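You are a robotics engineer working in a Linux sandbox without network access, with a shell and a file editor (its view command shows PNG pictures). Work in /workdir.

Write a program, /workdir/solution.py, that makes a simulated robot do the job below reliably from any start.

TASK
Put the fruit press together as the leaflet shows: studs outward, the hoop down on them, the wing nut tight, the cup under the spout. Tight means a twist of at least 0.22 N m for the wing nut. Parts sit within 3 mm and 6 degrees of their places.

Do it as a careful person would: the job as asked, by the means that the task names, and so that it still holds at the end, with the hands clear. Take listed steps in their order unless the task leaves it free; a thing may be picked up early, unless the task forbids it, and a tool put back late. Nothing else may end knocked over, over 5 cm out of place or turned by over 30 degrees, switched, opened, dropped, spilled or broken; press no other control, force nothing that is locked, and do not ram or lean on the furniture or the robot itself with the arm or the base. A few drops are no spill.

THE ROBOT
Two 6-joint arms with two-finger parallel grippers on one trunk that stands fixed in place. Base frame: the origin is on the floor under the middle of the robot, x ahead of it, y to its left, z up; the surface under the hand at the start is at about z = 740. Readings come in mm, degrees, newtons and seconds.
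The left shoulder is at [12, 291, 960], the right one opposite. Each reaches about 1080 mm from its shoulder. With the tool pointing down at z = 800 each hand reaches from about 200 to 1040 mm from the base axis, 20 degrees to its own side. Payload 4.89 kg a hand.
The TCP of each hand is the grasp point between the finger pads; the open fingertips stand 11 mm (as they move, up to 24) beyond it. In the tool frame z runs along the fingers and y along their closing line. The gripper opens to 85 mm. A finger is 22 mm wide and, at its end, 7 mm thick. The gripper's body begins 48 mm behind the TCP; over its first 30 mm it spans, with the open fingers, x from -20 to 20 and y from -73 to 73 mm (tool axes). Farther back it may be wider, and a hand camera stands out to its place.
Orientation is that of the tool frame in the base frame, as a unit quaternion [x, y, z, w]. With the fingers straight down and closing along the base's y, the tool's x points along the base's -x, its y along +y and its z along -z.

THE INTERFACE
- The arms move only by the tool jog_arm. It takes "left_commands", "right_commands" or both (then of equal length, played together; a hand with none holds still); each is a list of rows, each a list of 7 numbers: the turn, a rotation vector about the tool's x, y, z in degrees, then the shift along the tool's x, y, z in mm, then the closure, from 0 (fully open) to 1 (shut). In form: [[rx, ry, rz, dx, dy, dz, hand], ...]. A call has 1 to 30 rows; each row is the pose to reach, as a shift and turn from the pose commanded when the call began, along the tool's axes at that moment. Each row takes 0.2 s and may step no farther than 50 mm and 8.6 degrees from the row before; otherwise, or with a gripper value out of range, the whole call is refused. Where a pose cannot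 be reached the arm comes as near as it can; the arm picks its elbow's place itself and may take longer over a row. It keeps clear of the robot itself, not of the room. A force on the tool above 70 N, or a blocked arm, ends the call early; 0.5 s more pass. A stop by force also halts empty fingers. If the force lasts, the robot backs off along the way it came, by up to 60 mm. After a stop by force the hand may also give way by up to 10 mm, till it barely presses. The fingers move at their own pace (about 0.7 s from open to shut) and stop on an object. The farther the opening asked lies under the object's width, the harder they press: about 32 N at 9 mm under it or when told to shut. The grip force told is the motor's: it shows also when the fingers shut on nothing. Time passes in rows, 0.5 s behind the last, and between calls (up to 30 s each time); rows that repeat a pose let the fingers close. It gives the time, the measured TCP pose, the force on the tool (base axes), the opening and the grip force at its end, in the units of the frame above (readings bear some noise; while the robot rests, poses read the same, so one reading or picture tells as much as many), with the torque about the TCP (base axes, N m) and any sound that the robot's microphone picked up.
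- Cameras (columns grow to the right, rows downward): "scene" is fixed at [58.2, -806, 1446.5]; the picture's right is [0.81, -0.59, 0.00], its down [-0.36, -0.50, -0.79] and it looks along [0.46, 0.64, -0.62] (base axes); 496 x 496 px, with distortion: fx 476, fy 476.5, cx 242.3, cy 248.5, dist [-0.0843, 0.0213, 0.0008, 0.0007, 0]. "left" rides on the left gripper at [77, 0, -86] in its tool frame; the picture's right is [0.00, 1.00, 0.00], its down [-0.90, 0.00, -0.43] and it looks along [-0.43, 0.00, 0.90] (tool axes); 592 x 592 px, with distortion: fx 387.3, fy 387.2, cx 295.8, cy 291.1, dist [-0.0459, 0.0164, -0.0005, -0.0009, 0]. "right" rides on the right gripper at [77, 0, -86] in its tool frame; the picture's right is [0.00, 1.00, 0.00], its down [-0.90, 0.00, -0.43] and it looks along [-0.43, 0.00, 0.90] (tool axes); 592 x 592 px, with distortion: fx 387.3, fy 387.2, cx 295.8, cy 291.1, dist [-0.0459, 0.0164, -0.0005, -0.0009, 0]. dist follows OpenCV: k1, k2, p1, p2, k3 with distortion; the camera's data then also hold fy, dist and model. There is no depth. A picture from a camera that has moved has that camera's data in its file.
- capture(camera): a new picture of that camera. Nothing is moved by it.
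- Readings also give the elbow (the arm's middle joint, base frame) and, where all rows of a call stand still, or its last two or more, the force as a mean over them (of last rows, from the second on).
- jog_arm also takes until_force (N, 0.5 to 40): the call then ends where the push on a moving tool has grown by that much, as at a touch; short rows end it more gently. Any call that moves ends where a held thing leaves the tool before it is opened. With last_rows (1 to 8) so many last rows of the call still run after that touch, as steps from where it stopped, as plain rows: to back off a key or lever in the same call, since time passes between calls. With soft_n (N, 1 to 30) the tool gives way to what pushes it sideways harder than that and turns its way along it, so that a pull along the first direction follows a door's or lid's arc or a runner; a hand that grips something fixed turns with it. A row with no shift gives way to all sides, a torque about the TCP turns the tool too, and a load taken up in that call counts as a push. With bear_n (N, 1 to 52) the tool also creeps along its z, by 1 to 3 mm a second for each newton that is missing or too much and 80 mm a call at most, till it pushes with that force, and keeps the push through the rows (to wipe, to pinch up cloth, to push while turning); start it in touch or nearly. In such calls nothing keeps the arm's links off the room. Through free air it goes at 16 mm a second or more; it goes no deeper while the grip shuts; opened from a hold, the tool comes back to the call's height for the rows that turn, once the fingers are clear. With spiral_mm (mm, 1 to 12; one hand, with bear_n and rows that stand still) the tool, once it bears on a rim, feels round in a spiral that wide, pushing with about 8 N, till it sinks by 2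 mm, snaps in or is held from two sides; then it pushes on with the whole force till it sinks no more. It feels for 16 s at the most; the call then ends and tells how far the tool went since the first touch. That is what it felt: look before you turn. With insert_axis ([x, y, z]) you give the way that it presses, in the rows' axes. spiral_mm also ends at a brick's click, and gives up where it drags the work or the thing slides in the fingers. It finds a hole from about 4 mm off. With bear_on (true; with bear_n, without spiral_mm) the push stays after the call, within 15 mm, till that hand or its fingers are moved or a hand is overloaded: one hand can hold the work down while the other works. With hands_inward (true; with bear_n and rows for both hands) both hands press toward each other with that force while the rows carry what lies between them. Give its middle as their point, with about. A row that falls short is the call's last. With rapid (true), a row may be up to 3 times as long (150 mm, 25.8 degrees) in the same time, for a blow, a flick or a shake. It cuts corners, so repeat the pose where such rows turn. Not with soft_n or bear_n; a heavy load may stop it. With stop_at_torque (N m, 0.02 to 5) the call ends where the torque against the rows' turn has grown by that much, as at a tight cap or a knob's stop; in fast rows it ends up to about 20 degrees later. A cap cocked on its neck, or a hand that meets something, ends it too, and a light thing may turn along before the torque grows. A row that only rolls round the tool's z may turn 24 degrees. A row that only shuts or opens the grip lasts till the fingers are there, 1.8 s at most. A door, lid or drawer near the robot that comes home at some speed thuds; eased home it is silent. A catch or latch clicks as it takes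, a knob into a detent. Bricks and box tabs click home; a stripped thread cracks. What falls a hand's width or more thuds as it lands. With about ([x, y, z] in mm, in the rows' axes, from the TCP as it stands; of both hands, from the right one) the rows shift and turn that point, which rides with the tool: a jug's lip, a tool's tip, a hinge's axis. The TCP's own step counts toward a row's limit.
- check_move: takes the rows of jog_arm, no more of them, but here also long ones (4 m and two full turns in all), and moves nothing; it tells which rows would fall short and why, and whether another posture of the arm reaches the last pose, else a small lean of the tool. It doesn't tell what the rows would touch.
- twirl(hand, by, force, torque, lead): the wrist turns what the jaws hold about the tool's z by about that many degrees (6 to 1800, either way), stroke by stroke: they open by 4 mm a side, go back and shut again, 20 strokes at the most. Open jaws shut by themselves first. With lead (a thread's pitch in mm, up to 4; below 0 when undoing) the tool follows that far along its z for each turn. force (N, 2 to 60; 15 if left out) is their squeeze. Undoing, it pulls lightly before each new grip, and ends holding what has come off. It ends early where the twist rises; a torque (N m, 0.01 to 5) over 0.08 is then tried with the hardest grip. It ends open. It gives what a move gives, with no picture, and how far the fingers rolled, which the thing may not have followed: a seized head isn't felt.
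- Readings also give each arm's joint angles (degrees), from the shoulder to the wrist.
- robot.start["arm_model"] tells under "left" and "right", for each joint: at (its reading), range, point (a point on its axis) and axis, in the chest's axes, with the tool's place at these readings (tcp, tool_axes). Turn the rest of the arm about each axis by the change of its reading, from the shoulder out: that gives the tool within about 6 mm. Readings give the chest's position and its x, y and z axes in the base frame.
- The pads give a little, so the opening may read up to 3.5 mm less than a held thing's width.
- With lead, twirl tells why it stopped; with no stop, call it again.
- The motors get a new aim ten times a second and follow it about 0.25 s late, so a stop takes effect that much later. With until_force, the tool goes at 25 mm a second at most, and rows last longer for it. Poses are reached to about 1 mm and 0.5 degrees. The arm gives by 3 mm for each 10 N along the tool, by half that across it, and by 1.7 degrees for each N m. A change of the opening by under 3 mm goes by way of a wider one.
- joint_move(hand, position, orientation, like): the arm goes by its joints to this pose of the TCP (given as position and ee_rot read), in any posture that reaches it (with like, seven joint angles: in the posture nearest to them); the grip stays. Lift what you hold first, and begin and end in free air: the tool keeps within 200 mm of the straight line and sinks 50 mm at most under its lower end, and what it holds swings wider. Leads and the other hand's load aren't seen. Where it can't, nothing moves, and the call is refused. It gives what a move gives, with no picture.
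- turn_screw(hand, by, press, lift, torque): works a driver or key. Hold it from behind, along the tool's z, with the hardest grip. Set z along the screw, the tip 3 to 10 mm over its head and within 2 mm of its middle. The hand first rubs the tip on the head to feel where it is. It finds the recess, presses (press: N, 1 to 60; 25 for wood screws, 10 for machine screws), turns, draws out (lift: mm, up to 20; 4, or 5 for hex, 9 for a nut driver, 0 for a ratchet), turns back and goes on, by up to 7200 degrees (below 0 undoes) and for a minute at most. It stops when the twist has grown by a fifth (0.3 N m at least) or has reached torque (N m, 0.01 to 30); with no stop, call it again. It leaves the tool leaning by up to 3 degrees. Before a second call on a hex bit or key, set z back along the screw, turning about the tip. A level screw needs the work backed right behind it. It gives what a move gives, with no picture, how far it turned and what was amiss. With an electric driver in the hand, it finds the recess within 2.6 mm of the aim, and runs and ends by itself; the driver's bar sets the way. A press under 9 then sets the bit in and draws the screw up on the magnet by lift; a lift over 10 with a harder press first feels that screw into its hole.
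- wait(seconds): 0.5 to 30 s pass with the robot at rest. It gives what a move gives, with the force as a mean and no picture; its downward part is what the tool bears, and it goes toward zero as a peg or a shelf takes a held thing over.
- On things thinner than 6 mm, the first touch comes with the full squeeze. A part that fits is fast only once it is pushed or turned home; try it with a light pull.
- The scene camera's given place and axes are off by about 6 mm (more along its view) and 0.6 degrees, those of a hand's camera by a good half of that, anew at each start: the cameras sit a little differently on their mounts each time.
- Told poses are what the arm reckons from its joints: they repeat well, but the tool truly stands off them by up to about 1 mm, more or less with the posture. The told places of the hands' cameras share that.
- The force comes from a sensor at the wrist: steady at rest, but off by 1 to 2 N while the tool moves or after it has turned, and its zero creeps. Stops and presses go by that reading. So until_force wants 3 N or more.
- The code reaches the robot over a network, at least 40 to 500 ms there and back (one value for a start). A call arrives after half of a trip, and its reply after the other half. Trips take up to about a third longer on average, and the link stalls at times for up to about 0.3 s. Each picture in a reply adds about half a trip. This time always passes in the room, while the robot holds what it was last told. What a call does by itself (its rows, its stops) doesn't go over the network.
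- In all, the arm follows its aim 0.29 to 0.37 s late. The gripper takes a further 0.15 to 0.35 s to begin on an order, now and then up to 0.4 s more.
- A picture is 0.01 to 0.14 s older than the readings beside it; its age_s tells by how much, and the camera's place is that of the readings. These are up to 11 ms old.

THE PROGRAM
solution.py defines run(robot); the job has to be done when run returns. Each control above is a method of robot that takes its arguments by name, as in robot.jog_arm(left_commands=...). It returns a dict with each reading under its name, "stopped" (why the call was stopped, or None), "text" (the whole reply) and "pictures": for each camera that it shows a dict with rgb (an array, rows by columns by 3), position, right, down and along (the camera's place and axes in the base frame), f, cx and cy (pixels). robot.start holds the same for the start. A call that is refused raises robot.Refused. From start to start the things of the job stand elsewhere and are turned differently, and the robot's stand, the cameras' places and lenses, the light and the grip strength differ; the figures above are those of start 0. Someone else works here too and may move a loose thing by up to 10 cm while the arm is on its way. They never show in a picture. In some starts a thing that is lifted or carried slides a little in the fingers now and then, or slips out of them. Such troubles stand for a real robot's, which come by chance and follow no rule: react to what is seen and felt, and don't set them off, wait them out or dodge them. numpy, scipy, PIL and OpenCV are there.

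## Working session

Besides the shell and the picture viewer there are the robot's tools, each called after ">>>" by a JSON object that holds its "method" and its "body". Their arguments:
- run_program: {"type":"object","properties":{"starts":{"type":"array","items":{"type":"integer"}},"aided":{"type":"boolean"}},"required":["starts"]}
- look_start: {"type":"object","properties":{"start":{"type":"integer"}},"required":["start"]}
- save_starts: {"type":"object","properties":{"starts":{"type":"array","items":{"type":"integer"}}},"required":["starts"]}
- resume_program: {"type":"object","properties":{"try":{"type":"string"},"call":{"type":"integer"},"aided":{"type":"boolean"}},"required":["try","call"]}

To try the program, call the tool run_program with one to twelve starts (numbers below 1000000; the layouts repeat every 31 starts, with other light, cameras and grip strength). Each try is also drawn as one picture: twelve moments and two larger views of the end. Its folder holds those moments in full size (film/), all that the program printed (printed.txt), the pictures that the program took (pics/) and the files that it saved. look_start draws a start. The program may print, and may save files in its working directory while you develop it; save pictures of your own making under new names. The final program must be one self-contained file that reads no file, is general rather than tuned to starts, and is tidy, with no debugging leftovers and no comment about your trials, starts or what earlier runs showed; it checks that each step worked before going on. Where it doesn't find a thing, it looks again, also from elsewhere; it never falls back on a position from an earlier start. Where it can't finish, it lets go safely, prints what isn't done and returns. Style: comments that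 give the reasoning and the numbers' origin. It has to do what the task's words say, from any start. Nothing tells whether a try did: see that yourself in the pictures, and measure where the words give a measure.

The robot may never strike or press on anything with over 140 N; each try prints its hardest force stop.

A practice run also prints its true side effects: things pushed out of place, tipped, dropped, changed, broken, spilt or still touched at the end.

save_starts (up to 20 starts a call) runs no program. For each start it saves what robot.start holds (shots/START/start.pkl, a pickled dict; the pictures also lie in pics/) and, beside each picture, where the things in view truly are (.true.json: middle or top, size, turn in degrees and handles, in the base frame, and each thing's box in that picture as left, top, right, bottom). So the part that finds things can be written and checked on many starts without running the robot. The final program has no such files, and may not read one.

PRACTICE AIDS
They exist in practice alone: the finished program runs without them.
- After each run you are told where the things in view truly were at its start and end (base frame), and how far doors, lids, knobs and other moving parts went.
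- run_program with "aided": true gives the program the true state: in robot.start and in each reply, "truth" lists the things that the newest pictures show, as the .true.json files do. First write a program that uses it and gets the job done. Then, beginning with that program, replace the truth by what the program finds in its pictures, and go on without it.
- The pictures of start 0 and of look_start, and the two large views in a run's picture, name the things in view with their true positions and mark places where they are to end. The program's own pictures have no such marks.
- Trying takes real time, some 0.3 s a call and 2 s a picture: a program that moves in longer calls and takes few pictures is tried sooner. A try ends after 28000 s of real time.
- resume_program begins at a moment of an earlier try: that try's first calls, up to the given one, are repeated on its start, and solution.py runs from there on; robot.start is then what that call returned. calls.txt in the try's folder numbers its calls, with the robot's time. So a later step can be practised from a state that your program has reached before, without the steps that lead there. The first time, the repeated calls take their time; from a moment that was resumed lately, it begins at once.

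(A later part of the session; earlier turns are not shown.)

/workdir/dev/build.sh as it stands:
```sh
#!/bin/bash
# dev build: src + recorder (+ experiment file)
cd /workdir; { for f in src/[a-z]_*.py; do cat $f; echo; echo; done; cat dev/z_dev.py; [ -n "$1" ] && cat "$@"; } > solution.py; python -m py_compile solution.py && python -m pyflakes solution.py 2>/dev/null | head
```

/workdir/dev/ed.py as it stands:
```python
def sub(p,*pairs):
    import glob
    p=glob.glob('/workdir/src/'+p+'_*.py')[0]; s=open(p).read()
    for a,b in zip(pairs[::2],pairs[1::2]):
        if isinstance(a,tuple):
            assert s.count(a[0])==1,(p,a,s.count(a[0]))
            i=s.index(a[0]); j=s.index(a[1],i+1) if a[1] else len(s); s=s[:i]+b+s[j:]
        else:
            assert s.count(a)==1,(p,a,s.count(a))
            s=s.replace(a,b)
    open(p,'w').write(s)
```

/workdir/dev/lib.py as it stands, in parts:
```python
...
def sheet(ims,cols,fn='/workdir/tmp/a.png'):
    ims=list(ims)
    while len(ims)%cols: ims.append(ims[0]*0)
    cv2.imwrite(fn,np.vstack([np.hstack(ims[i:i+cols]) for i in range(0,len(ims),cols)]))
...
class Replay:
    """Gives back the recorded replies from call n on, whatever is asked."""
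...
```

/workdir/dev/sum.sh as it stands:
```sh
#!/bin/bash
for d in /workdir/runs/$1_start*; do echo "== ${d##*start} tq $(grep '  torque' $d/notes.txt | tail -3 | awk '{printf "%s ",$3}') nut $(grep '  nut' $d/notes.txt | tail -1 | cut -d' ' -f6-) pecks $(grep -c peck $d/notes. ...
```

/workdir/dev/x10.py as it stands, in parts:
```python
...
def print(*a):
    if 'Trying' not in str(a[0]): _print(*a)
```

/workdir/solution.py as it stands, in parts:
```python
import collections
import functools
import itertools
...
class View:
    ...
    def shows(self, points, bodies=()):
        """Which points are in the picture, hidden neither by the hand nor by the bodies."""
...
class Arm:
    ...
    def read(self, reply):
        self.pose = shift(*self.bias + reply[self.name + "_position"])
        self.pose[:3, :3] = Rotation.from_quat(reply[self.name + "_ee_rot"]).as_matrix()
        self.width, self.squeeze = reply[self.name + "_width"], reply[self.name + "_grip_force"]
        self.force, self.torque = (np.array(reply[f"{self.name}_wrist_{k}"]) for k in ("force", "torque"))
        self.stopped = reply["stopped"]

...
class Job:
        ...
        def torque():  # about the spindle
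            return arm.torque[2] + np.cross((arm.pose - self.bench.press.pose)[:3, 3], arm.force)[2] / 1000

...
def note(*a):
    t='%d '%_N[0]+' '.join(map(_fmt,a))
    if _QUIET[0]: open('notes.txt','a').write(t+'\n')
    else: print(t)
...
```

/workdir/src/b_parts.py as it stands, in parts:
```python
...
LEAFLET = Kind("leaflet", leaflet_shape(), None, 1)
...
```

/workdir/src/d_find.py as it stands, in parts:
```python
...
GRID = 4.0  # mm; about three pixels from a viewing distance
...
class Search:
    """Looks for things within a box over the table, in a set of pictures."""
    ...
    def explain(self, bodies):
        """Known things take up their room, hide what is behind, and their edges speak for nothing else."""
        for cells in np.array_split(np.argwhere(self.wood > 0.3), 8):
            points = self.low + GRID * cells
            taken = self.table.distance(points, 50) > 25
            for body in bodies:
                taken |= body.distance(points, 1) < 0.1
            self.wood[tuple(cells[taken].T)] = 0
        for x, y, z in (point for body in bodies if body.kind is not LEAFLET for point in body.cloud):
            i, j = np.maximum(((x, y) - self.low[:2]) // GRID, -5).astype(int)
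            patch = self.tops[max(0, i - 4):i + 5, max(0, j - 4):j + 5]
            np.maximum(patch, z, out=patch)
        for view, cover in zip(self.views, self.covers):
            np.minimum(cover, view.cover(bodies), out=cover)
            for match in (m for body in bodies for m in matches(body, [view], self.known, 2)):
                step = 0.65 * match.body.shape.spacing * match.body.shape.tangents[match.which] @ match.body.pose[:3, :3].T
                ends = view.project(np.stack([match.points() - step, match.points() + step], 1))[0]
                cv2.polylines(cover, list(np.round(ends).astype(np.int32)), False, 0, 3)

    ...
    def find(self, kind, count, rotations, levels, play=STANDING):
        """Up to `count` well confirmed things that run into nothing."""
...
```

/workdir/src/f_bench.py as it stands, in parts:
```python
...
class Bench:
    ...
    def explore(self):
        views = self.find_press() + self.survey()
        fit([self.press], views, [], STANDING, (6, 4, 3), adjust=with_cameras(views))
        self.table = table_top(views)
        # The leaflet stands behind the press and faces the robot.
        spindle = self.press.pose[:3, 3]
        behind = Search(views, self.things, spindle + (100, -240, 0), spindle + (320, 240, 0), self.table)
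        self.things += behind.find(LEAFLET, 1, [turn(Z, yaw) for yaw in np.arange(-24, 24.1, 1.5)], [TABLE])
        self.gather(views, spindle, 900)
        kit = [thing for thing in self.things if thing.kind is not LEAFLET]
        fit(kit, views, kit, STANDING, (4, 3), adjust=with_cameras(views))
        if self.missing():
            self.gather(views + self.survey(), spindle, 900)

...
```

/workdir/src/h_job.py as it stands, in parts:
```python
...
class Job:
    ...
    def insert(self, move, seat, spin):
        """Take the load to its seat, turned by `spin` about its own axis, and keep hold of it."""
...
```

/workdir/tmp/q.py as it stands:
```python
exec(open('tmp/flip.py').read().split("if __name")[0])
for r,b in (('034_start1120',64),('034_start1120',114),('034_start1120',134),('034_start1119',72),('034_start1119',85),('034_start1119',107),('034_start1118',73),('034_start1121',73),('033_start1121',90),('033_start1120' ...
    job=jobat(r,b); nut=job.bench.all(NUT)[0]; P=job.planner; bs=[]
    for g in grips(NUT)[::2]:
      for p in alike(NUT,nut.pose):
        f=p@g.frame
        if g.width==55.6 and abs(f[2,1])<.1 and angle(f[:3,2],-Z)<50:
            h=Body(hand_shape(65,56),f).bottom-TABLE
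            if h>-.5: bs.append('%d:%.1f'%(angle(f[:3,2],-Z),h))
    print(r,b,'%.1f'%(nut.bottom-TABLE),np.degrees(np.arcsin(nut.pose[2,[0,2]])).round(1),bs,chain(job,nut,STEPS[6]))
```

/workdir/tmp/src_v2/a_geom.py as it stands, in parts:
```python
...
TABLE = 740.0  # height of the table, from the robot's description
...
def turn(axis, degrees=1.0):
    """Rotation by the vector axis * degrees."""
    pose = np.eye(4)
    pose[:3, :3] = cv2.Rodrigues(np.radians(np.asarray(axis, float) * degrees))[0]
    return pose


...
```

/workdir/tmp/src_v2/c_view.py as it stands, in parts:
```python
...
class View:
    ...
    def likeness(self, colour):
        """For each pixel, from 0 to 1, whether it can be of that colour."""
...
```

```bash
cd /workdir && cat > tmp/e.py <<'E'
exec(open('dev/ed.py').read())
sub('a','import collections\n','''"""Put the fruit press together as its leaflet shows.

Every thing of the kit is known by its shape alone. The hands' cameras go over
the table, and the shapes are sought in their pictures and fitted to the edges
there; the same fits correct the cameras' mounts. Then the parts go in one by
one, in the leaflet's order: boards, notched blocks, plain blocks, pressure
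plate, staves with their studs outward, hoop, wing nut and cup.

Each part is looked at before it is taken, again in the hand over its seat, and
once more after it is let go; it is lowered by touch, and the nut is tightened
by the measured torque. When any of these checks fails, the hands are emptied,
the place is looked at again, and the plan is made anew from what is seen.
"""

import collections
''')
E
python tmp/e.py; cat > dev/final.sh <<'E'
#!/bin/bash
cd /workdir; python - <<'P'
import glob,re
t='\n\n'.join(open(f).read().rstrip('\n')+'\n' for f in sorted(glob.glob('src/[a-z]_*.py')))
L=[l for l in t.split('\n') if not re.match(r'\s*(note\(|snapshot\(self\))',l) and not l.endswith('# DEV')]
open('solution.py','w').write('\n'.join(L))
P
python -m py_compile solution.py && python -m pyflakes solution.py; grep -n "note(\|DEV\|debug" solution.py; wc solution.py; cp solution.py tmp/final_latest.py
E
chmod +x dev/final.sh; dev/final.sh; dev/build.sh; python -c "print([(l,217+l) for l in (1,7,8,10,12,13,16,19,24,26,27,28)])"
```

```text
  2216  14649 115307 solution.py
[(1, 218), (7, 224), (8, 225), (10, 227), (12, 229), (13, 230), (16, 233), (19, 236), (24, 241), (26, 243), (27, 244), (28, 245)]
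python3.13: No module named pyflakes
```

>>> {"method": "run_program", "body": {"starts": [218,224,225,227,229,230,233,236,241,243,244,245]}}

```text
start 218: the program ran to its end; ended at 1679 s after 724 calls; force stops 0; side effects: none; picture: runs/037_start218/film.png
truly, at the start (base frame, mm): press base middle [765.0, -31.0, 825.0], turned -91.0 degrees; basket stave middle [530.0, 322.0, 789.0], turned 127.0 degrees; basket stave middle [716.0, 400.0, 789.0], turned 106.0 degrees; basket stave middle [541.0, 111.0, 789.0], turned -33.0 degrees; basket stave middle [610.0, 310.0, 800.0], turned -180.0 degrees; basket stave middle [615.0, 366.0, 799.0], turned 122.0 degrees; basket stave middle [614.0, 464.0, 789.0], turned 173.0 degrees; basket stave middle [557.0, 451.0, 789.0], turned 176.0 degrees; basket stave middle [541.0, 237.0, 789.0], turned 169.0 degrees; basket stave middle [601.0, 104.0, 789.0], turned 164.0 degrees; basket stave middle [635.0, 165.0, 799.0], turned -90.0 degrees; iron hoop middle [851.0, 338.0, 748.0], turned 88.0 degrees; half round board middle [579.0, -357.0, 754.0], turned -87.0 degrees; notched block middle [835.0, -275.0, 757.0], turned 22.0 degrees; plain block middle [637.0, -563.0, 757.0], turned 144.0 degrees; half round board middle [698.0, -317.0, 754.0], turned -124.0 degrees
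truly, at the end (base frame, mm): press base middle [765.0, -31.0, 825.0], turned -91.0 degrees; basket stave middle [790.0, -75.0, 853.0], turned 18.0 degrees; basket stave middle [848.0, 4.0, 853.0], turned 89.0 degrees; basket stave middle [832.0, -45.0, 853.0], turned 53.0 degrees; basket stave middle [682.0, 6.0, 853.0], turned -91.0 degrees; basket stave middle [697.0, -44.0, 853.0], turned -55.0 degrees; basket stave middle [833.0, 53.0, 853.0], turned 125.0 degrees; basket stave middle [791.0, 84.0, 853.0], turned 161.0 degrees; basket stave middle [740.0, 85.0, 853.0], turned -163.0 degrees; basket stave middle [698.0, 54.0, 853.0], turned -126.0 degrees; basket stave middle [739.0, -74.0, 853.0], turned -19.0 degrees; iron hoop middle [766.0, 5.0, 878.0], turned 160.0 degrees; half round board middle [804.0, 5.0, 818.0], turned -90.0 degrees; notched block middle [764.0, 33.0, 835.0], turned -90.0 degrees; plain block middle [793.0, 5.0, 861.0], turned -179.0 degrees; half round board middle [726.0, 5.0, 818.0], turned 89.0 degrees
Trying again: the notched block is not where it was.
Trying again: a part is stuck in the rack.
Trying again: a part is stuck in the rack.
The press is put together.

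start 224: the program ran to its end; ended at 1351 s after 618 calls; force stops 0; side effects: none; picture: runs/037_start224/film.png
truly, at the start (base frame, mm): press base middle [770.0, 144.0, 825.0], turned -90.0 degrees; basket stave middle [542.0, 504.0, 789.0], turned -65.0 degrees; basket stave middle [736.0, 442.0, 752.0], turned 83.0 degrees; basket stave middle [661.0, 596.0, 789.0], turned -13.0 degrees; basket stave middle [799.0, 604.0, 789.0], turned -12.0 degrees; basket stave middle [543.0, 347.0, 789.0], turned -148.0 degrees; basket stave middle [633.0, 650.0, 789.0], turned -127.0 degrees; basket stave middle [808.0, 694.0, 789.0], turned 1.0 degrees; basket stave middle [526.0, 439.0, 789.0], turned 124.0 degrees; basket stave middle [698.0, 330.0, 789.0], turned 75.0 degrees; basket stave middle [762.0, 337.0, 789.0], turned -69.0 degrees; iron hoop middle [795.0, 465.0, 748.0], turned -90.0 degrees; half round board middle [571.0, -176.0, 754.0], turned 73.0 degrees; notched block middle [931.0, -52.0, 757.0], turned -75.0 degrees; plain block middle [887.0, -157.0, 757.0], turned -47.0 degrees; half round board middle [708.0, -170.0, 754.0], turned -114.0 degrees
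truly, at the end (base frame, mm): press base middle [770.0, 144.0, 825.0], turned -90.0 degrees; basket stave middle [796.0, 259.0, 853.0], turned 162.0 degrees; basket stave middle [687.0, 179.0, 853.0], turned -90.0 degrees; basket stave middle [744.0, 100.0, 853.0], turned -18.0 degrees; basket stave middle [838.0, 131.0, 853.0], turned 54.0 degrees; basket stave middle [744.0, 259.0, 853.0], turned -162.0 degrees; basket stave middle [854.0, 180.0, 853.0], turned 90.0 degrees; basket stave middle [796.0, 101.0, 853.0], turned 18.0 degrees; basket stave middle [838.0, 229.0, 853.0], turned 126.0 degrees; basket stave middle [703.0, 228.0, 853.0], turned -126.0 degrees; basket stave middle [703.0, 131.0, 853.0], turned -54.0 degrees; iron hoop middle [770.0, 180.0, 878.0], turned -22.0 degrees; half round board middle [730.0, 179.0, 818.0], turned 91.0 degrees; notched block middle [771.0, 152.0, 835.0], turned -89.0 degrees; plain block middle [798.0, 180.0, 861.0], turned 2.0 degrees; half round board middle [808.0, 181.0, 818.0], turned -90.0 degrees
Trying again: the fingers missed the notched block.
The press is put together.

start 225: the program ran to its end; ended at 1390 s after 676 calls; force stops 0; side effects: none; picture: runs/037_start225/film.png
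truly, at the start (base frame, mm): press base middle [820.0, 194.0, 825.0], turned -90.0 degrees; basket stave middle [629.0, 727.0, 789.0], turned -121.0 degrees; basket stave middle [727.0, 576.0, 789.0], turned 80.0 degrees; basket stave middle [586.0, 422.0, 789.0], turned -80.0 degrees; basket stave middle [771.0, 377.0, 747.0], turned 75.0 degrees; basket stave middle [596.0, 562.0, 789.0], turned 31.0 degrees; basket stave middle [746.0, 683.0, 789.0], turned -115.0 degrees; basket stave middle [698.0, 700.0, 789.0], turned -33.0 degrees; basket stave middle [619.0, 369.0, 789.0], turned -157.0 degrees; basket stave middle [864.0, 401.0, 748.0], turned -86.0 degrees; basket stave middle [743.0, 438.0, 789.0], turned 5.0 degrees; iron hoop middle [872.0, 550.0, 748.0], turned -3.0 degrees; half round board middle [645.0, -250.0, 754.0], turned 117.0 degrees; notched block middle [601.0, -61.0, 757.0], turned -175.0 degrees; plain block middle [953.0, -268.0, 757.0], turned -167.0 degrees; half round board middle [804.0, -69.0, 754.0], turned -70.0 degrees
truly, at the end (base frame, mm): press base middle [820.0, 194.0, 825.0], turned -90.0 degrees; basket stave middle [888.0, 279.0, 853.0], turned 126.0 degrees; basket stave middle [752.0, 278.0, 853.0], turned -126.0 degrees; basket stave middle [904.0, 229.0, 853.0], turned 90.0 degrees; basket stave middle [736.0, 229.0, 853.0], turned -90.0 degrees; basket stave middle [845.0, 150.0, 853.0], turned 18.0 degrees; basket stave middle [794.0, 309.0, 853.0], turned -162.0 degrees; basket stave middle [888.0, 181.0, 853.0], turned 54.0 degrees; basket stave middle [753.0, 181.0, 853.0], turned -54.0 degrees; basket stave middle [846.0, 309.0, 853.0], turned 161.0 degrees; basket stave middle [794.0, 150.0, 853.0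], turned -18.0 degrees; iron hoop middle [821.0, 230.0, 878.0], turned 137.0 degrees; half round board middle [782.0, 230.0, 818.0], turned 90.0 degrees; notched block middle [821.0, 202.0, 835.0], turned -90.0 degrees; plain block middle [792.0, 229.0, 861.0], turned 2.0 degrees; half round board middle [858.0, 231.0, 818.0], turned -89.0 degrees
The press is put together.

start 227: the program ran to its end; ended at 1215 s after 586 calls; force stops 0; side effects: none; picture: runs/037_start227/film.png
truly, at the start (base frame, mm): press base middle [593.0, 35.0, 825.0], turned -94.0 degrees; basket stave middle [514.0, 562.0, 789.0], turned 156.0 degrees; basket stave middle [333.0, 281.0, 789.0], turned -161.0 degrees; basket stave middle [521.0, 327.0, 756.0], turned 91.0 degrees; basket stave middle [520.0, 230.0, 789.0], turned 32.0 degrees; basket stave middle [397.0, 73.0, 789.0], turned 98.0 degrees; basket stave middle [353.0, 425.0, 789.0], turned 92.0 degrees; basket stave middle [629.0, 542.0, 789.0], turned -129.0 degrees; basket stave middle [474.0, 293.0, 789.0], turned -84.0 degrees; basket stave middle [429.0, 556.0, 789.0], turned 128.0 degrees; basket stave middle [606.0, 229.0, 789.0], turned -155.0 degrees; iron hoop middle [609.0, 368.0, 748.0], turned -97.0 degrees; half round board middle [363.0, -218.0, 754.0], turned 52.0 degrees; notched block middle [564.0, -206.0, 757.0], turned 170.0 degrees; plain block middle [583.0, -422.0, 757.0], turned -79.0 degrees; half round board middle [486.0, -264.0, 754.0], turned -92.0 degrees
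truly, at the end (base frame, mm): press base middle [593.0, 35.0, 825.0], turned -94.0 degrees; basket stave middle [626.0, 148.0, 853.0], turned 158.0 degrees; basket stave middle [575.0, 152.0, 853.0], turned -166.0 degrees; basket stave middle [678.0, 65.0, 853.0], turned 86.0 degrees; basket stave middle [564.0, -7.0, 853.0], turned -22.0 degrees; basket stave middle [525.0, 26.0, 853.0], turned -58.0 degrees; basket stave middle [531.0, 124.0, 853.0], turned -130.0 degrees; basket stave middle [666.0, 115.0, 853.0], turned 122.0 degrees; basket stave middle [616.0, -9.0, 853.0], turned 14.0 degrees; basket stave middle [660.0, 18.0, 853.0], turned 50.0 degrees; basket stave middle [512.0, 77.0, 853.0], turned -94.0 degrees; iron hoop middle [594.0, 70.0, 878.0], turned -141.0 degrees; half round board middle [556.0, 73.0, 818.0], turned 86.0 degrees; notched block middle [594.0, 43.0, 835.0], turned 86.0 degrees; plain block middle [623.0, 70.0, 861.0], turned -3.0 degrees; half round board middle [634.0, 69.0, 818.0], turned -94.0 degrees
Trying again: the right arm stopped short: stopped in row 8 (right hand): the held thing left the tool; the commanded pose is now the measured one.
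Trying again: the left arm stopped short: stopped in row 9 (left hand): the held thing left the tool; the commanded pose is now the measured one.
The press is put together.

start 229: the program ran to its end; ended at 1403 s after 673 calls; force stops 0; side effects: none; picture: runs/037_start229/film.png
truly, at the start (base frame, mm): press base middle [569.0, 198.0, 825.0], turned -93.0 degrees; basket stave middle [383.0, 343.0, 789.0], turned -73.0 degrees; basket stave middle [450.0, 572.0, 789.0], turned 17.0 degrees; basket stave middle [413.0, 715.0, 789.0], turned 21.0 degrees; basket stave middle [294.0, 202.0, 789.0], turned -9.0 degrees; basket stave middle [636.0, 405.0, 789.0], turned -74.0 degrees; basket stave middle [282.0, 532.0, 789.0], turned 43.0 degrees; basket stave middle [295.0, 733.0, 789.0], turned -19.0 degrees; basket stave middle [477.0, 458.0, 747.0], turned 106.0 degrees; basket stave middle [369.0, 632.0, 799.0], turned 59.0 degrees; basket stave middle [553.0, 428.0, 789.0], turned 168.0 degrees; iron hoop middle [593.0, 614.0, 748.0], turned 76.0 degrees; half round board middle [333.0, -108.0, 754.0], turned -101.0 degrees; notched block middle [476.0, -34.0, 757.0], turned -100.0 degrees; plain block middle [633.0, -63.0, 757.0], turned -165.0 degrees; half round board middle [439.0, -162.0, 754.0], turned -87.0 degrees
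truly, at the end (base frame, mm): press base middle [569.0, 198.0, 825.0], turned -93.0 degrees; basket stave middle [550.0, 314.0, 853.0], turned -165.0 degrees; basket stave middle [593.0, 153.0, 853.0], turned 15.0 degrees; basket stave middle [636.0, 182.0, 853.0], turned 51.0 degrees; basket stave middle [488.0, 238.0, 853.0], turned -92.0 degrees; basket stave middle [601.0, 312.0, 853.0], turned 159.0 degrees; basket stave middle [507.0, 287.0, 853.0], turned -129.0 degrees; basket stave middle [501.0, 188.0, 853.0], turned -57.0 degrees; basket stave middle [641.0, 279.0, 853.0], turned 123.0 degrees; basket stave middle [541.0, 156.0, 853.0], turned -21.0 degrees; basket stave middle [654.0, 230.0, 853.0], turned 87.0 degrees; iron hoop middle [572.0, 234.0, 878.0], turned -15.0 degrees; half round board middle [611.0, 233.0, 818.0], turned -93.0 degrees; plain block middle [599.0, 233.0, 861.0], turned 179.0 degrees; half round board middle [533.0, 235.0, 818.0], turned 87.0 degrees; notched block middle [572.0, 206.0, 835.0], turned 89.0 degrees
Trying again: the stave does not go in.
The press is put together.

start 230: the program ran to its end; ended at 1309 s after 604 calls; force stops 0; side effects: none; picture: runs/037_start230/film.png
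truly, at the start (base frame, mm): press base middle [730.0, 89.0, 825.0], turned -90.0 degrees; basket stave middle [762.0, 285.0, 789.0], turned 168.0 degrees; basket stave middle [676.0, 597.0, 789.0], turned -39.0 degrees; basket stave middle [477.0, 471.0, 789.0], turned -51.0 degrees; basket stave middle [649.0, 342.0, 789.0], turned -41.0 degrees; basket stave middle [481.0, 352.0, 789.0], turned 42.0 degrees; basket stave middle [674.0, 510.0, 747.0], turned -163.0 degrees; basket stave middle [685.0, 444.0, 748.0], turned -77.0 degrees; basket stave middle [632.0, 545.0, 789.0], turned 94.0 degrees; basket stave middle [503.0, 118.0, 789.0], turned -53.0 degrees; basket stave middle [569.0, 90.0, 789.0], turned -2.0 degrees; iron hoop middle [859.0, 448.0, 748.0], turned 118.0 degrees; half round board middle [505.0, -231.0, 754.0], turned 110.0 degrees; notched block middle [679.0, -362.0, 757.0], turned -91.0 degrees; plain block middle [830.0, -132.0, 757.0], turned 69.0 degrees; half round board middle [652.0, -168.0, 754.0], turned 23.0 degrees
truly, at the end (base frame, mm): press base middle [730.0, 89.0, 825.0], turned -90.0 degrees; basket stave middle [647.0, 126.0, 853.0], turned -91.0 degrees; basket stave middle [814.0, 125.0, 853.0], turned 90.0 degrees; basket stave middle [704.0, 205.0, 853.0], turned -162.0 degrees; basket stave middle [704.0, 46.0, 853.0], turned -18.0 degrees; basket stave middle [797.0, 76.0, 853.0], turned 54.0 degrees; basket stave middle [755.0, 46.0, 853.0], turned 18.0 degrees; basket stave middle [756.0, 204.0, 853.0], turned 162.0 degrees; basket stave middle [798.0, 174.0, 853.0], turned 126.0 degrees; basket stave middle [663.0, 174.0, 853.0], turned -126.0 degrees; basket stave middle [662.0, 76.0, 853.0], turned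 -54.0 degrees; iron hoop middle [730.0, 125.0, 878.0], turned -75.0 degrees; half round board middle [769.0, 125.0, 818.0], turned -90.0 degrees; notched block middle [728.0, 153.0, 835.0], turned -90.0 degrees; plain block middle [702.0, 125.0, 861.0], turned -178.0 degrees; half round board middle [691.0, 125.0, 818.0], turned 90.0 degrees
The press is put together.

start 233: the program ran to its end; ended at 1526 s after 693 calls; force stops 0; side effects: none; picture: runs/037_start233/film.png
truly, at the start (base frame, mm): press base middle [861.0, 155.0, 825.0], turned -89.0 degrees; basket stave middle [814.0, 500.0, 789.0], turned -133.0 degrees; basket stave middle [711.0, 679.0, 789.0], turned -161.0 degrees; basket stave middle [816.0, 646.0, 789.0], turned -123.0 degrees; basket stave middle [681.0, 194.0, 789.0], turned 76.0 degrees; basket stave middle [821.0, 554.0, 789.0], turned 3.0 degrees; basket stave middle [645.0, 628.0, 789.0], turned -135.0 degrees; basket stave middle [632.0, 471.0, 789.0], turned 17.0 degrees; basket stave middle [635.0, 389.0, 789.0], turned -140.0 degrees; basket stave middle [926.0, 385.0, 789.0], turned -31.0 degrees; basket stave middle [712.0, 476.0, 799.0], turned -110.0 degrees; iron hoop middle [992.0, 537.0, 748.0], turned -10.0 degrees; half round board middle [711.0, -276.0, 754.0], turned 175.0 degrees; notched block middle [999.0, -129.0, 757.0], turned -152.0 degrees; plain block middle [800.0, -50.0, 757.0], turned -112.0 degrees; half round board middle [1009.0, -304.0, 754.0], turned -4.0 degrees
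truly, at the end (base frame, mm): press base middle [861.0, 155.0, 825.0], turned -89.0 degrees; basket stave middle [887.0, 111.0, 853.0], turned 19.0 degrees; basket stave middle [835.0, 269.0, 853.0], turned -161.0 degrees; basket stave middle [793.0, 239.0, 853.0], turned -125.0 degrees; basket stave middle [836.0, 111.0, 853.0], turned -17.0 degrees; basket stave middle [928.0, 240.0, 853.0], turned 127.0 degrees; basket stave middle [885.0, 270.0, 853.0], turned 163.0 degrees; basket stave middle [944.0, 192.0, 853.0], turned 91.0 degrees; basket stave middle [794.0, 141.0, 853.0], turned -53.0 degrees; basket stave middle [777.0, 190.0, 853.0], turned -89.0 degrees; basket stave middle [929.0, 142.0, 853.0], turned 55.0 degrees; iron hoop middle [861.0, 191.0, 878.0], turned -43.0 degrees; half round board middle [822.0, 190.0, 818.0], turned 91.0 degrees; notched block middle [859.0, 219.0, 835.0], turned -89.0 degrees; plain block middle [889.0, 193.0, 861.0], turned -176.0 degrees; half round board middle [899.0, 193.0, 818.0], turned -88.0 degrees
Trying again: the plain block is not where it was.
The press is put together.

start 236: the program ran to its end; ended at 1890 s after 890 calls; force stops 0; side effects: none; picture: runs/037_start236/film.png
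truly, at the start (base frame, mm): press base middle [736.0, 147.0, 825.0], turned -88.0 degrees; basket stave middle [481.0, 413.0, 789.0], turned 28.0 degrees; basket stave middle [790.0, 356.0, 789.0], turned 16.0 degrees; basket stave middle [647.0, 640.0, 789.0], turned -130.0 degrees; basket stave middle [494.0, 513.0, 789.0], turned -62.0 degrees; basket stave middle [574.0, 637.0, 789.0], turned 76.0 degrees; basket stave middle [734.0, 377.0, 789.0], turned -75.0 degrees; basket stave middle [659.0, 361.0, 789.0], turned 148.0 degrees; basket stave middle [558.0, 364.0, 766.0], turned 0.0 degrees; basket stave middle [612.0, 711.0, 789.0], turned 166.0 degrees; basket stave middle [482.0, 172.0, 789.0], turned -26.0 degrees; iron hoop middle [814.0, 576.0, 748.0], turned 162.0 degrees; half round board middle [519.0, -154.0, 754.0], turned -81.0 degrees; notched block middle [666.0, -63.0, 757.0], turned 96.0 degrees; plain block middle [832.0, -147.0, 757.0], turned -99.0 degrees; half round board middle [630.0, -183.0, 754.0], turned -81.0 degrees
truly, at the end (base frame, mm): press base middle [736.0, 147.0, 825.0], turned -88.0 degrees; basket stave middle [712.0, 103.0, 853.0], turned -17.0 degrees; basket stave middle [669.0, 132.0, 853.0], turned -52.0 degrees; basket stave middle [800.0, 235.0, 853.0], turned 128.0 degrees; basket stave middle [763.0, 105.0, 853.0], turned 20.0 degrees; basket stave middle [804.0, 137.0, 853.0], turned 56.0 degrees; basket stave middle [758.0, 264.0, 853.0], turned 164.0 degrees; basket stave middle [706.0, 262.0, 853.0], turned -160.0 degrees; basket stave middle [651.0, 180.0, 853.0], turned -88.0 degrees; basket stave middle [818.0, 186.0, 853.0], turned 92.0 degrees; basket stave middle [665.0, 230.0, 853.0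], turned -124.0 degrees; iron hoop middle [734.0, 183.0, 878.0], turned 149.0 degrees; half round board middle [773.0, 185.0, 818.0], turned -88.0 degrees; notched block middle [736.0, 156.0, 835.0], turned 92.0 degrees; plain block middle [707.0, 182.0, 861.0], turned 2.0 degrees; half round board middle [697.0, 183.0, 818.0], turned 91.0 degrees
Trying again: a part is stuck in the rack.
Trying again: a part is stuck in the rack.
The press is put together.

start 241: the program ran to its end; ended at 1386 s after 687 calls; force stops 0; side effects: none; picture: runs/037_start241/film.png
truly, at the start (base frame, mm): press base middle [720.0, 194.0, 825.0], turned -90.0 degrees; basket stave middle [514.0, 684.0, 789.0], turned 85.0 degrees; basket stave middle [631.0, 656.0, 756.0], turned 105.0 degrees; basket stave middle [558.0, 517.0, 799.0], turned -140.0 degrees; basket stave middle [611.0, 387.0, 789.0], turned -127.0 degrees; basket stave middle [674.0, 744.0, 789.0], turned -98.0 degrees; basket stave middle [701.0, 644.0, 789.0], turned -105.0 degrees; basket stave middle [637.0, 578.0, 789.0], turned -90.0 degrees; basket stave middle [753.0, 374.0, 789.0], turned -3.0 degrees; basket stave middle [488.0, 554.0, 789.0], turned -105.0 degrees; basket stave middle [477.0, 447.0, 789.0], turned -72.0 degrees; iron hoop middle [794.0, 511.0, 748.0], turned -94.0 degrees; half round board middle [527.0, -258.0, 754.0], turned 112.0 degrees; notched block middle [651.0, -44.0, 757.0], turned -109.0 degrees; plain block middle [852.0, -133.0, 757.0], turned -34.0 degrees; half round board middle [638.0, -177.0, 754.0], turned -86.0 degrees
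truly, at the end (base frame, mm): press base middle [720.0, 194.0, 825.0], turned -90.0 degrees; basket stave middle [788.0, 181.0, 853.0], turned 54.0 degrees; basket stave middle [803.0, 229.0, 853.0], turned 90.0 degrees; basket stave middle [746.0, 309.0, 853.0], turned 162.0 degrees; basket stave middle [652.0, 279.0, 853.0], turned -126.0 degrees; basket stave middle [695.0, 150.0, 853.0], turned -18.0 degrees; basket stave middle [652.0, 181.0, 853.0], turned -54.0 degrees; basket stave middle [695.0, 309.0, 853.0], turned -162.0 degrees; basket stave middle [637.0, 230.0, 853.0], turned -90.0 degrees; basket stave middle [788.0, 278.0, 853.0], turned 126.0 degrees; basket stave middle [746.0, 150.0, 853.0], turned 18.0 degrees; iron hoop middle [720.0, 230.0, 878.0], turned -131.0 degrees; half round board middle [681.0, 230.0, 818.0], turned 91.0 degrees; notched block middle [721.0, 203.0, 835.0], turned -89.0 degrees; plain block middle [692.0, 230.0, 861.0], turned 1.0 degrees; half round board middle [759.0, 231.0, 818.0], turned -90.0 degrees
Trying again: the stave does not go in.
The press is put together.

start 243: the program ran to its end; ended at 1275 s after 590 calls; force stops 0; side effects: none; picture: runs/037_start243/film.png
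truly, at the start (base frame, mm): press base middle [470.0, 44.0, 825.0], turned -90.0 degrees; basket stave middle [456.0, 528.0, 789.0], turned 2.0 degrees; basket stave middle [374.0, 292.0, 789.0], turned 93.0 degrees; basket stave middle [443.0, 230.0, 789.0], turned 9.0 degrees; basket stave middle [498.0, 492.0, 789.0], turned 169.0 degrees; basket stave middle [405.0, 566.0, 789.0], turned -13.0 degrees; basket stave middle [526.0, 238.0, 789.0], turned 175.0 degrees; basket stave middle [315.0, 166.0, 752.0], turned 5.0 degrees; iron hoop middle [495.0, 365.0, 748.0], turned -90.0 degrees; half round board middle [319.0, -157.0, 754.0], turned 179.0 degrees; notched block middle [471.0, -174.0, 757.0], turned 76.0 degrees; plain block middle [600.0, -224.0, 757.0], turned -80.0 degrees; half round board middle [409.0, -400.0, 754.0], turned 162.0 degrees; notched block middle [459.0, -280.0, 757.0], turned -68.0 degrees; plain block middle [644.0, -470.0, 757.0], turned 173.0 degrees; pressure plate middle [285.0, 137.0, 749.0], turned -99.0 degrees
truly, at the end (base frame, mm): press base middle [470.0, 44.0, 825.0], turned -90.0 degrees; basket stave middle [402.0, 31.0, 853.0], turned -54.0 degrees; basket stave middle [538.0, 31.0, 853.0], turned 54.0 degrees; basket stave middle [444.0, 0.0, 853.0], turned -18.0 degrees; basket stave middle [496.0, 159.0, 853.0], turned 162.0 degrees; basket stave middle [387.0, 79.0, 853.0], turned -90.0 degrees; basket stave middle [554.0, 79.0, 853.0], turned 90.0 degrees; basket stave middle [538.0, 129.0, 853.0], turned 126.0 degrees; basket stave middle [445.0, 159.0, 853.0], turned -162.0 degrees; basket stave middle [402.0, 129.0, 853.0], turned -126.0 degrees; basket stave middle [496.0, 1.0, 853.0], turned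 18.0 degrees; iron hoop middle [470.0, 79.0, 878.0], turned -22.0 degrees; half round board middle [431.0, 80.0, 818.0], turned 91.0 degrees; notched block middle [471.0, 52.0, 835.0], turned 90.0 degrees; plain block middle [443.0, 79.0, 861.0], turned 1.0 degrees; half round board middle [509.0, 80.0, 818.0], turned -90.0 degrees
The press is put together.

start 244: the program did not end by itself; ended at 73 s after 44 calls; force stops 0; side effects: none; picture: runs/037_start244/film.png
truly, at the start (base frame, mm): press base middle [751.0, 164.0, 825.0], turned -90.0 degrees; basket stave middle [492.0, 400.0, 789.0], turned 127.0 degrees; basket stave middle [681.0, 645.0, 789.0], turned 50.0 degrees; basket stave middle [481.0, 470.0, 789.0], turned 29.0 degrees; basket stave middle [527.0, 661.0, 789.0], turned -50.0 degrees; basket stave middle [814.0, 353.0, 789.0], turned 3.0 degrees; basket stave middle [651.0, 521.0, 789.0], turned -178.0 degrees; basket stave middle [751.0, 359.0, 789.0], turned -180.0 degrees; basket stave middle [644.0, 461.0, 789.0], turned -109.0 degrees; basket stave middle [608.0, 289.0, 747.0], turned 12.0 degrees; basket stave middle [528.0, 88.0, 789.0], turned -77.0 degrees; iron hoop middle [797.0, 484.0, 748.0], turned 7.0 degrees; half round board middle [534.0, -154.0, 754.0], turned 80.0 degrees; notched block middle [770.0, -96.0, 757.0], turned -105.0 degrees; plain block middle [752.0, -169.0, 757.0], turned -91.0 degrees; half round board middle [642.0, -151.0, 754.0], turned -96.0 degrees
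truly, at the end (base frame, mm): press base middle [751.0, 164.0, 825.0], turned -90.0 degrees; basket stave middle [492.0, 400.0, 789.0], turned 127.0 degrees; basket stave middle [681.0, 645.0, 789.0], turned 50.0 degrees; basket stave middle [481.0, 470.0, 789.0], turned 29.0 degrees; basket stave middle [527.0, 661.0, 789.0], turned -50.0 degrees; basket stave middle [814.0, 353.0, 789.0], turned 3.0 degrees; basket stave middle [651.0, 521.0, 789.0], turned -178.0 degrees; basket stave middle [751.0, 359.0, 789.0], turned -180.0 degrees; basket stave middle [644.0, 461.0, 789.0], turned -109.0 degrees; basket stave middle [608.0, 289.0, 747.0], turned 12.0 degrees; basket stave middle [528.0, 88.0, 789.0], turned -77.0 degrees; iron hoop middle [797.0, 484.0, 748.0], turned 7.0 degrees; half round board middle [534.0, -154.0, 754.0], turned 80.0 degrees; notched block middle [770.0, -96.0, 757.0], turned -105.0 degrees; plain block middle [752.0, -169.0, 757.0], turned -91.0 degrees; half round board middle [642.0, -151.0, 754.0], turned -96.0 degrees

start 245: the program ran to its end; ended at 1377 s after 651 calls; force stops 0; side effects: none; picture: runs/037_start245/film.png
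truly, at the start (base frame, mm): press base middle [790.0, -61.0, 825.0], turned -88.0 degrees; basket stave middle [752.0, 375.0, 752.0], turned 122.0 degrees; basket stave middle [733.0, 384.0, 756.0], turned 126.0 degrees; basket stave middle [859.0, 152.0, 789.0], turned 56.0 degrees; basket stave middle [798.0, 138.0, 789.0], turned -106.0 degrees; basket stave middle [713.0, 196.0, 789.0], turned -136.0 degrees; basket stave middle [612.0, 297.0, 799.0], turned 109.0 degrees; basket stave middle [529.0, 201.0, 789.0], turned -72.0 degrees; basket stave middle [637.0, 496.0, 789.0], turned 126.0 degrees; basket stave middle [725.0, 408.0, 789.0], turned -59.0 degrees; basket stave middle [558.0, -59.0, 789.0], turned -122.0 degrees; iron hoop middle [881.0, 313.0, 748.0], turned -108.0 degrees; half round board middle [573.0, -375.0, 754.0], turned 66.0 degrees; notched block middle [591.0, -256.0, 757.0], turned 87.0 degrees; plain block middle [827.0, -357.0, 757.0], turned -90.0 degrees; half round board middle [707.0, -318.0, 754.0], turned -91.0 degrees
truly, at the end (base frame, mm): press base middle [790.0, -61.0, 825.0], turned -88.0 degrees; basket stave middle [872.0, -22.0, 853.0], turned 93.0 degrees; basket stave middle [818.0, -104.0, 853.0], turned 20.0 degrees; basket stave middle [723.0, -77.0, 853.0], turned -51.0 degrees; basket stave middle [705.0, -29.0, 853.0], turned -87.0 degrees; basket stave middle [719.0, 20.0, 853.0], turned -124.0 degrees; basket stave middle [759.0, 53.0, 853.0], turned -160.0 degrees; basket stave middle [765.0, -106.0, 853.0], turned -16.0 degrees; basket stave middle [811.0, 55.0, 853.0], turned 164.0 degrees; basket stave middle [854.0, 27.0, 853.0], turned 128.0 degrees; basket stave middle [857.0, -71.0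, 853.0], turned 56.0 degrees; iron hoop middle [788.0, -26.0, 878.0], turned -105.0 degrees; half round board middle [750.0, -27.0, 818.0], turned 93.0 degrees; notched block middle [787.0, 2.0, 835.0], turned 90.0 degrees; plain block middle [761.0, -26.0, 861.0], turned -177.0 degrees; half round board middle [825.0, -26.0, 818.0], turned -88.0 degrees
The press is put together.
```

```bash
cd /workdir; dev/sum.sh 037
```

```text
== 218 tq -0.02 0.23 0.32  nut [0.1 -0.1 0.7] 0.74 pecks 20 w 273:1.00 312:2.50 349:0.50 388:0.40 410:2.00  real 2578 cpu 89
86  the notched block is not where it was;277  a part is stuck in the rack;316  a part is stuck in the rack;
== 224 tq 0.04 0.02 0.33  nut [0.2 -0.4 0.4] 0.74 pecks 20 w  real 2265 cpu 184
92  the fingers missed the notched block;102 gone notched block [865.1 -378.6 757] 0.01;
== 225 tq 0.02 0.02 0.55  nut [0 -0.4 0.6] 0.78 pecks 22 w  real 2467 cpu 200

== 227 tq 0.05 0.02 0.37  nut [0.2 -0.1 0.9] 0.69 pecks 20 w  real 2077 cpu 183
126   row 8 (right hand): the held thing left the tool;311   row 9 (left hand): the held thing left the tool;
== 229 tq 0.04 0.01 0.33  nut [-0.2 0 0.4] 0.68 pecks 39 w 415:0.60  real 2393 cpu 183
301  the stave does not go in;
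== 230 tq 0.04 0.03 0.30  nut [-0.1 0.1 -0.3] 0.66 pecks 21 w  real 2351 cpu 174

== 233 tq 0.04 0.19 0.38  nut [0.2 -0.2 0.6] 0.75 pecks 22 w 264:0.00  real 2319 cpu 88
186  the plain block is not where it was;
== 236 tq 0.06 -0.18 0.31  nut [-0.1 -0.2 0.5] 0.66 pecks 29 w 401:1.40 422:1.10 426:1.80 501:0.90  real 3484 cpu 467
405  a part is stuck in the rack;430  a part is stuck in the rack;440 no move stave;
== 241 tq 0.05 0.04 0.39  nut [0.2 0 1.5] 0.67 pecks 39 w 356:0.00  real 2397 cpu 172
267  the stave does not go in;
== 243 tq -0.01 0.04 0.37  nut [-0.3 0 0.6] 0.66 pecks 21 w  real 2230 cpu 171

== 244 tq  nut  pecks  w  

== 245 tq 0.03 0.04 0.43  nut [0 0.1 0] 0.65 pecks 23 w 369:0.40  real 2429 cpu 197
196 gone stave [719 302 757.7] 0.04;grep: /workdir/runs/037_start244/notes.txt: No such file or directory
grep: /workdir/runs/037_start244/notes.txt: No such file or directory
grep: /workdir/runs/037_start244/notes.txt: No such file or directory
grep: /workdir/runs/037_start244/notes.txt: No such file or directory
grep: /workdir/runs/037_start244/notes.txt: No such file or directory
grep: /workdir/runs/037_start244/notes.txt: No such file or directory
```

```bash
cd /workdir && cat > tmp/e.py <<'E'
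exec(open('dev/ed.py').read())
sub('d','''        for cells in np.array_split(np.argwhere(self.wood > 0.3), 8):
''','''        wooden = np.argwhere(self.wood > 0.3)
        for cells in np.array_split(wooden, len(wooden) // 3000 + 1):  # in batches, to spare memory
''')
sub('f','''        behind = Search(views, self.things, spindle + (100, -240, 0), spindle + (320, 240, 0), self.table)
        self.things += behind.find(LEAFLET, 1, [turn(Z, yaw) for yaw in np.arange(-24, 24.1, 1.5)], [TABLE])
''','''        behind, facing = spindle + [(100, -240, 0), (320, 240, 0)], [turn(Z, yaw) for yaw in np.arange(-24, 24.1, 1.5)]
        self.things += Search(views, self.things, *behind, self.table).find(LEAFLET, 1, facing, [TABLE])
''')
E
python tmp/e.py; python tmp/q.py 037_start244; grep -n "def distance" -A22 src/a_geom.py
```

```text
start 127 105 [0, 0] 1
survey 218 218 [79, 94] 15
__init__ 287 288 [124, 153] 18
findleaflet 296 296 [139, 161] 23
__init__ 408 312 [155, 256] 26
findhoop 411 321 [156, 251] 30
findpressure plate 411 321 [156, 251] 35
findcup 411 321 [156, 251] 39
findrack 411 321 [156, 251] 43
findhalf-round board 411 321 [156, 251] 49
findplain block 411 321 [156, 251] 53
findnotched block 411 321 [156, 251] 58
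findstave 411 321 [157, 250] 92
findwing nut 411 321 [157, 250] 96
findstave 414 325 [157, 257] 197
44 gather [('stave', array([608., 289., 747.]), array([-0.01, -0.99,  0.12]), 0.8)] missing []
explored 414 309 [1, 157] 201
224:    def distance(self, points, limit):
225-        """How far points are from the shape (never too much), up to `limit`."""
226-        if len(points) > 20000:  # in portions, to spare memory
227-            return np.concatenate([self.distance(portion, limit) for portion in np.array_split(points, len(points) // 10000)])
228-        out = np.full(len(points), float(limit))
229-        close = np.flatnonzero(np.all(abs(points - self.centre) < self.size / 2 + limit, 1))
230-        if len(close):
231-            points = points[close]
232-            near = norm(points[:, None] - self.balls[:, :3]) < self.balls[:, 3] + limit
233-            for k in np.flatnonzero(near.any(0)):
234-                planes, which = self.planes[k], close[near[:, k]]
235-                outside = (points[near[:, k]] @ planes[:, :3].T + planes[:, 3]).max(1)
236-                out[which] = np.minimum(out[which], outside)
237-        return out
238-
239-    def hides(self, eye, points, grow):
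240-        """Which points the shape, grown by `grow`, hides from the eye."""
241-        hidden = np.zeros(len(points), bool)
242-        rays = points - eye
243-        to_balls = self.balls[:, :3] - eye
244-        miss = norm(to_balls) ** 2 - (unit(rays) @ to_balls.T) ** 2
245-        near = miss < (self.balls[:, 3] + 2 * abs(grow)) ** 2
246-        for k in np.flatnonzero(near.any(0)):
--
284:    def distance(self, points, limit):
285-        return self.shape.distance(apply(inverse(self.pose), points), limit)
286-
287-    def clearance(self, other, limit):
288-        """The gap between two bodies, up to `limit`; below zero, how deep they run into each other."""
289-        if norm(self.centre - other.centre) > self.shape.radius + other.shape.radius + limit:
290-            return limit
291-        between = inverse(self.pose) @ other.pose
292-        return min(self.shape.distance(apply(between, other.shape.cloud), limit).min(),
293-                   other.shape.distance(apply(inverse(between), self.shape.cloud), limit).min())
```

```bash
cd /workdir && cat > tmp/q2.py <<'E'
exec(open('dev/lib.py').read())
import resource,sys
def w(s,*a,f=Search.__init__):
    f(s,*a); print(s.wood.shape,(s.wood>.3).sum(),(s.wood>.45).sum(),(s.wood>.8).sum())
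    if s.wood.shape[1]>200:
        print([np.median(c.casts,axis=0) for c in {v.camera for v in s.views}])
        sheet([cv2.resize(x,(300,300)) for v in s.views[6:18:2] for x in (np.uint8(v.image[...,::-1]),np.uint8(np.dstack([v.likeness('wood')]*3)*255))],4); sys.exit()
Search.__init__=w
job=Job(Replay(sys.argv[1])); job.bench.explore()
E
python tmp/q2.py 037_start243; python tmp/q2.py 037_start244
```

```text
(56, 121, 1) 3831 2854 1081
(187, 381, 51) 1786261 1329673 542540
[array([0.  , 0.07, 0.17]), array([0.  , 0.04, 0.12])]
(56, 121, 1) 3446 2581 759
(187, 431, 51) 1977054 1464842 563977
[array([0.  , 0.05, 0.11]), array([0.  , 0.09, 0.16])]
```

View /workdir/tmp/a.png

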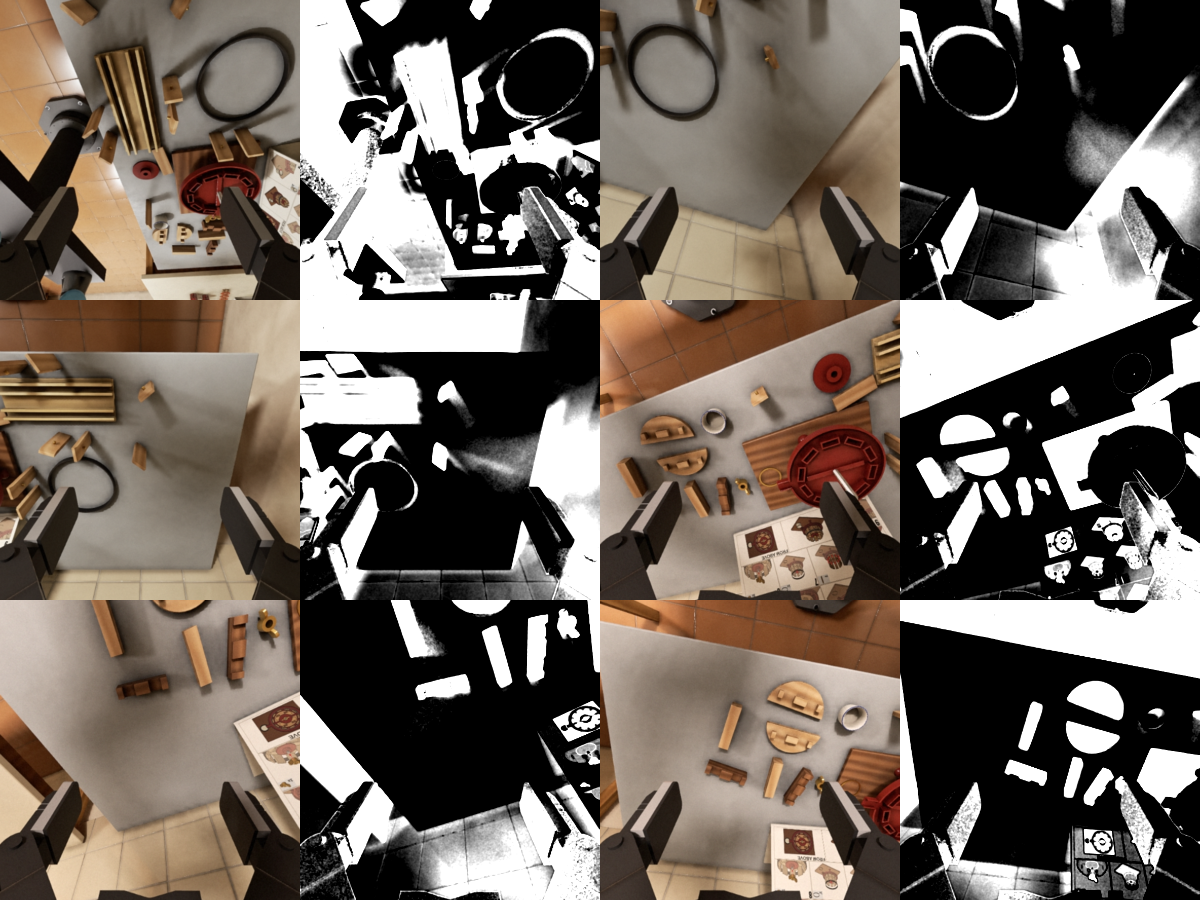

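```bash
cd /workdir && cat > tmp/e.py <<'E'
exec(open('dev/ed.py').read())
sub('d','''        wooden = np.argwhere(self.wood > 0.3)
        for cells in np.array_split(wooden, len(wooden) // 3000 + 1):  # in batches, to spare memory
            points = self.low + GRID * cells
''','''        for k, slab in enumerate(self.wood):  # one at a time, to spare memory
            points = self.low + GRID * np.insert(np.argwhere(slab > 0.3), 0, k, 1)
''','            self.wood[tuple(cells[taken].T)] = 0\n','            slab[slab > 0.3] *= ~taken\n')
E
python tmp/e.py; python tmp/q.py 037_start244 | tail -12; grep -n "\.image" src/*.py | cut -c1-170; sed -n '/^def matches/,/^def fit/p' src/c_view.py | head -60
```

```text
findhoop 343 320 [156, 187] 29
findpressure plate 343 320 [156, 173] 33
findcup 343 320 [156, 173] 37
findrack 343 320 [156, 165] 41
findhalf-round board 343 320 [156, 164] 46
findplain block 343 320 [156, 164] 50
findnotched block 343 320 [156, 164] 54
findstave 343 320 [157, 165] 88
findwing nut 343 320 [157, 164] 91
findstave 343 324 [157, 171] 197
44 gather [('stave', array([608., 289., 747.]), array([-0.01, -0.99,  0.12]), 0.8)] missing []
explored 343 308 [1, 157] 201
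src/c_view.py:46:        self.image = np.clip(cv2.GaussianBlur(flat, (0, 0), 0.7), 0, 255)
src/c_view.py:49:        logs = np.log(cv2.resize(self.image, (64, 64), interpolation=cv2.INTER_AREA).reshape(-1, 3) + 8)
src/c_view.py:75:            smooth = cv2.GaussianBlur(self.image, (0, 0), 0.8)
src/c_view.py:91:        logs = np.log(self.image + 25)
src/c_view.py:98:        depth = np.full(self.image.shape[:2], FAR, np.float32)
src/c_view.py:109:        free = (depths > 20) & np.all((pixels > 5) & (pixels < np.array(self.image.shape[1::-1]) - 6), 1)
src/c_view.py:141:        strips = [cv2.remap(view.image, (line + k * along[:, None]).astype(np.float32), None,
src/c_view.py:259:    logs = np.log([lookup(view.image, view.project(apply(stave.pose, spots[seen] + k * Z))[0]) + 10
def matches(body, views, others, reach):
    return [m for m in (Match(view, body, others, reach) for view in views) if len(m.which)]


# How far a pose may be off before it is fitted: shifts along, then turns about x, y and z.
STANDING = (8, 8, 0.02, 0.01, 0.01, 10)
ROUND = (8, 8, 0.02, 0.01, 0.01, 0.01)
ANYHOW = (8, 8, 8, 10, 10, 10)
EDGE_NOISE = 1.5  # pixels; more than a sample's own, since neighbours err together
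DICE = np.random.default_rng(0).normal(size=(600, 6)) * np.linspace(0, 1, 600)[:, None] ** 0.3


def hunt(found, frame, play, reach):
    """The small motion that puts most samples on steps, by trial: descent gets caught on parallel edges."""
    slopes = np.vstack([match.slopes(frame) for match in found])
    every = len(slopes) // 500 + 1
    slopes, profile = slopes[::every], np.vstack([match.profile for match in found])[::every]
    rows, middle = np.arange(len(slopes)), profile.shape[1] // 2
    best = np.zeros((6, 6))
    for pixels in (reach / 3, reach / 5, reach / 9, reach / 16):
        scatter = np.linalg.inv(slopes.T @ slopes / len(slopes) / pixels ** 2 + np.diag(1 / np.square(play)))
        steps = np.tile(best, (len(DICE) // 6, 1)) + DICE @ np.linalg.cholesky(scatter).T
        steps = np.vstack([best, steps])
        columns = np.clip(2 * steps @ slopes.T + middle + 0.5, 0, 2 * middle).astype(int)
        best = steps[np.argsort(norm(steps / play) ** 2 - profile[rows, columns].sum(1))[:6]]
    return best[0]


def fit(bodies, views, others, play, reaches, frame=None, adjust=()):
```

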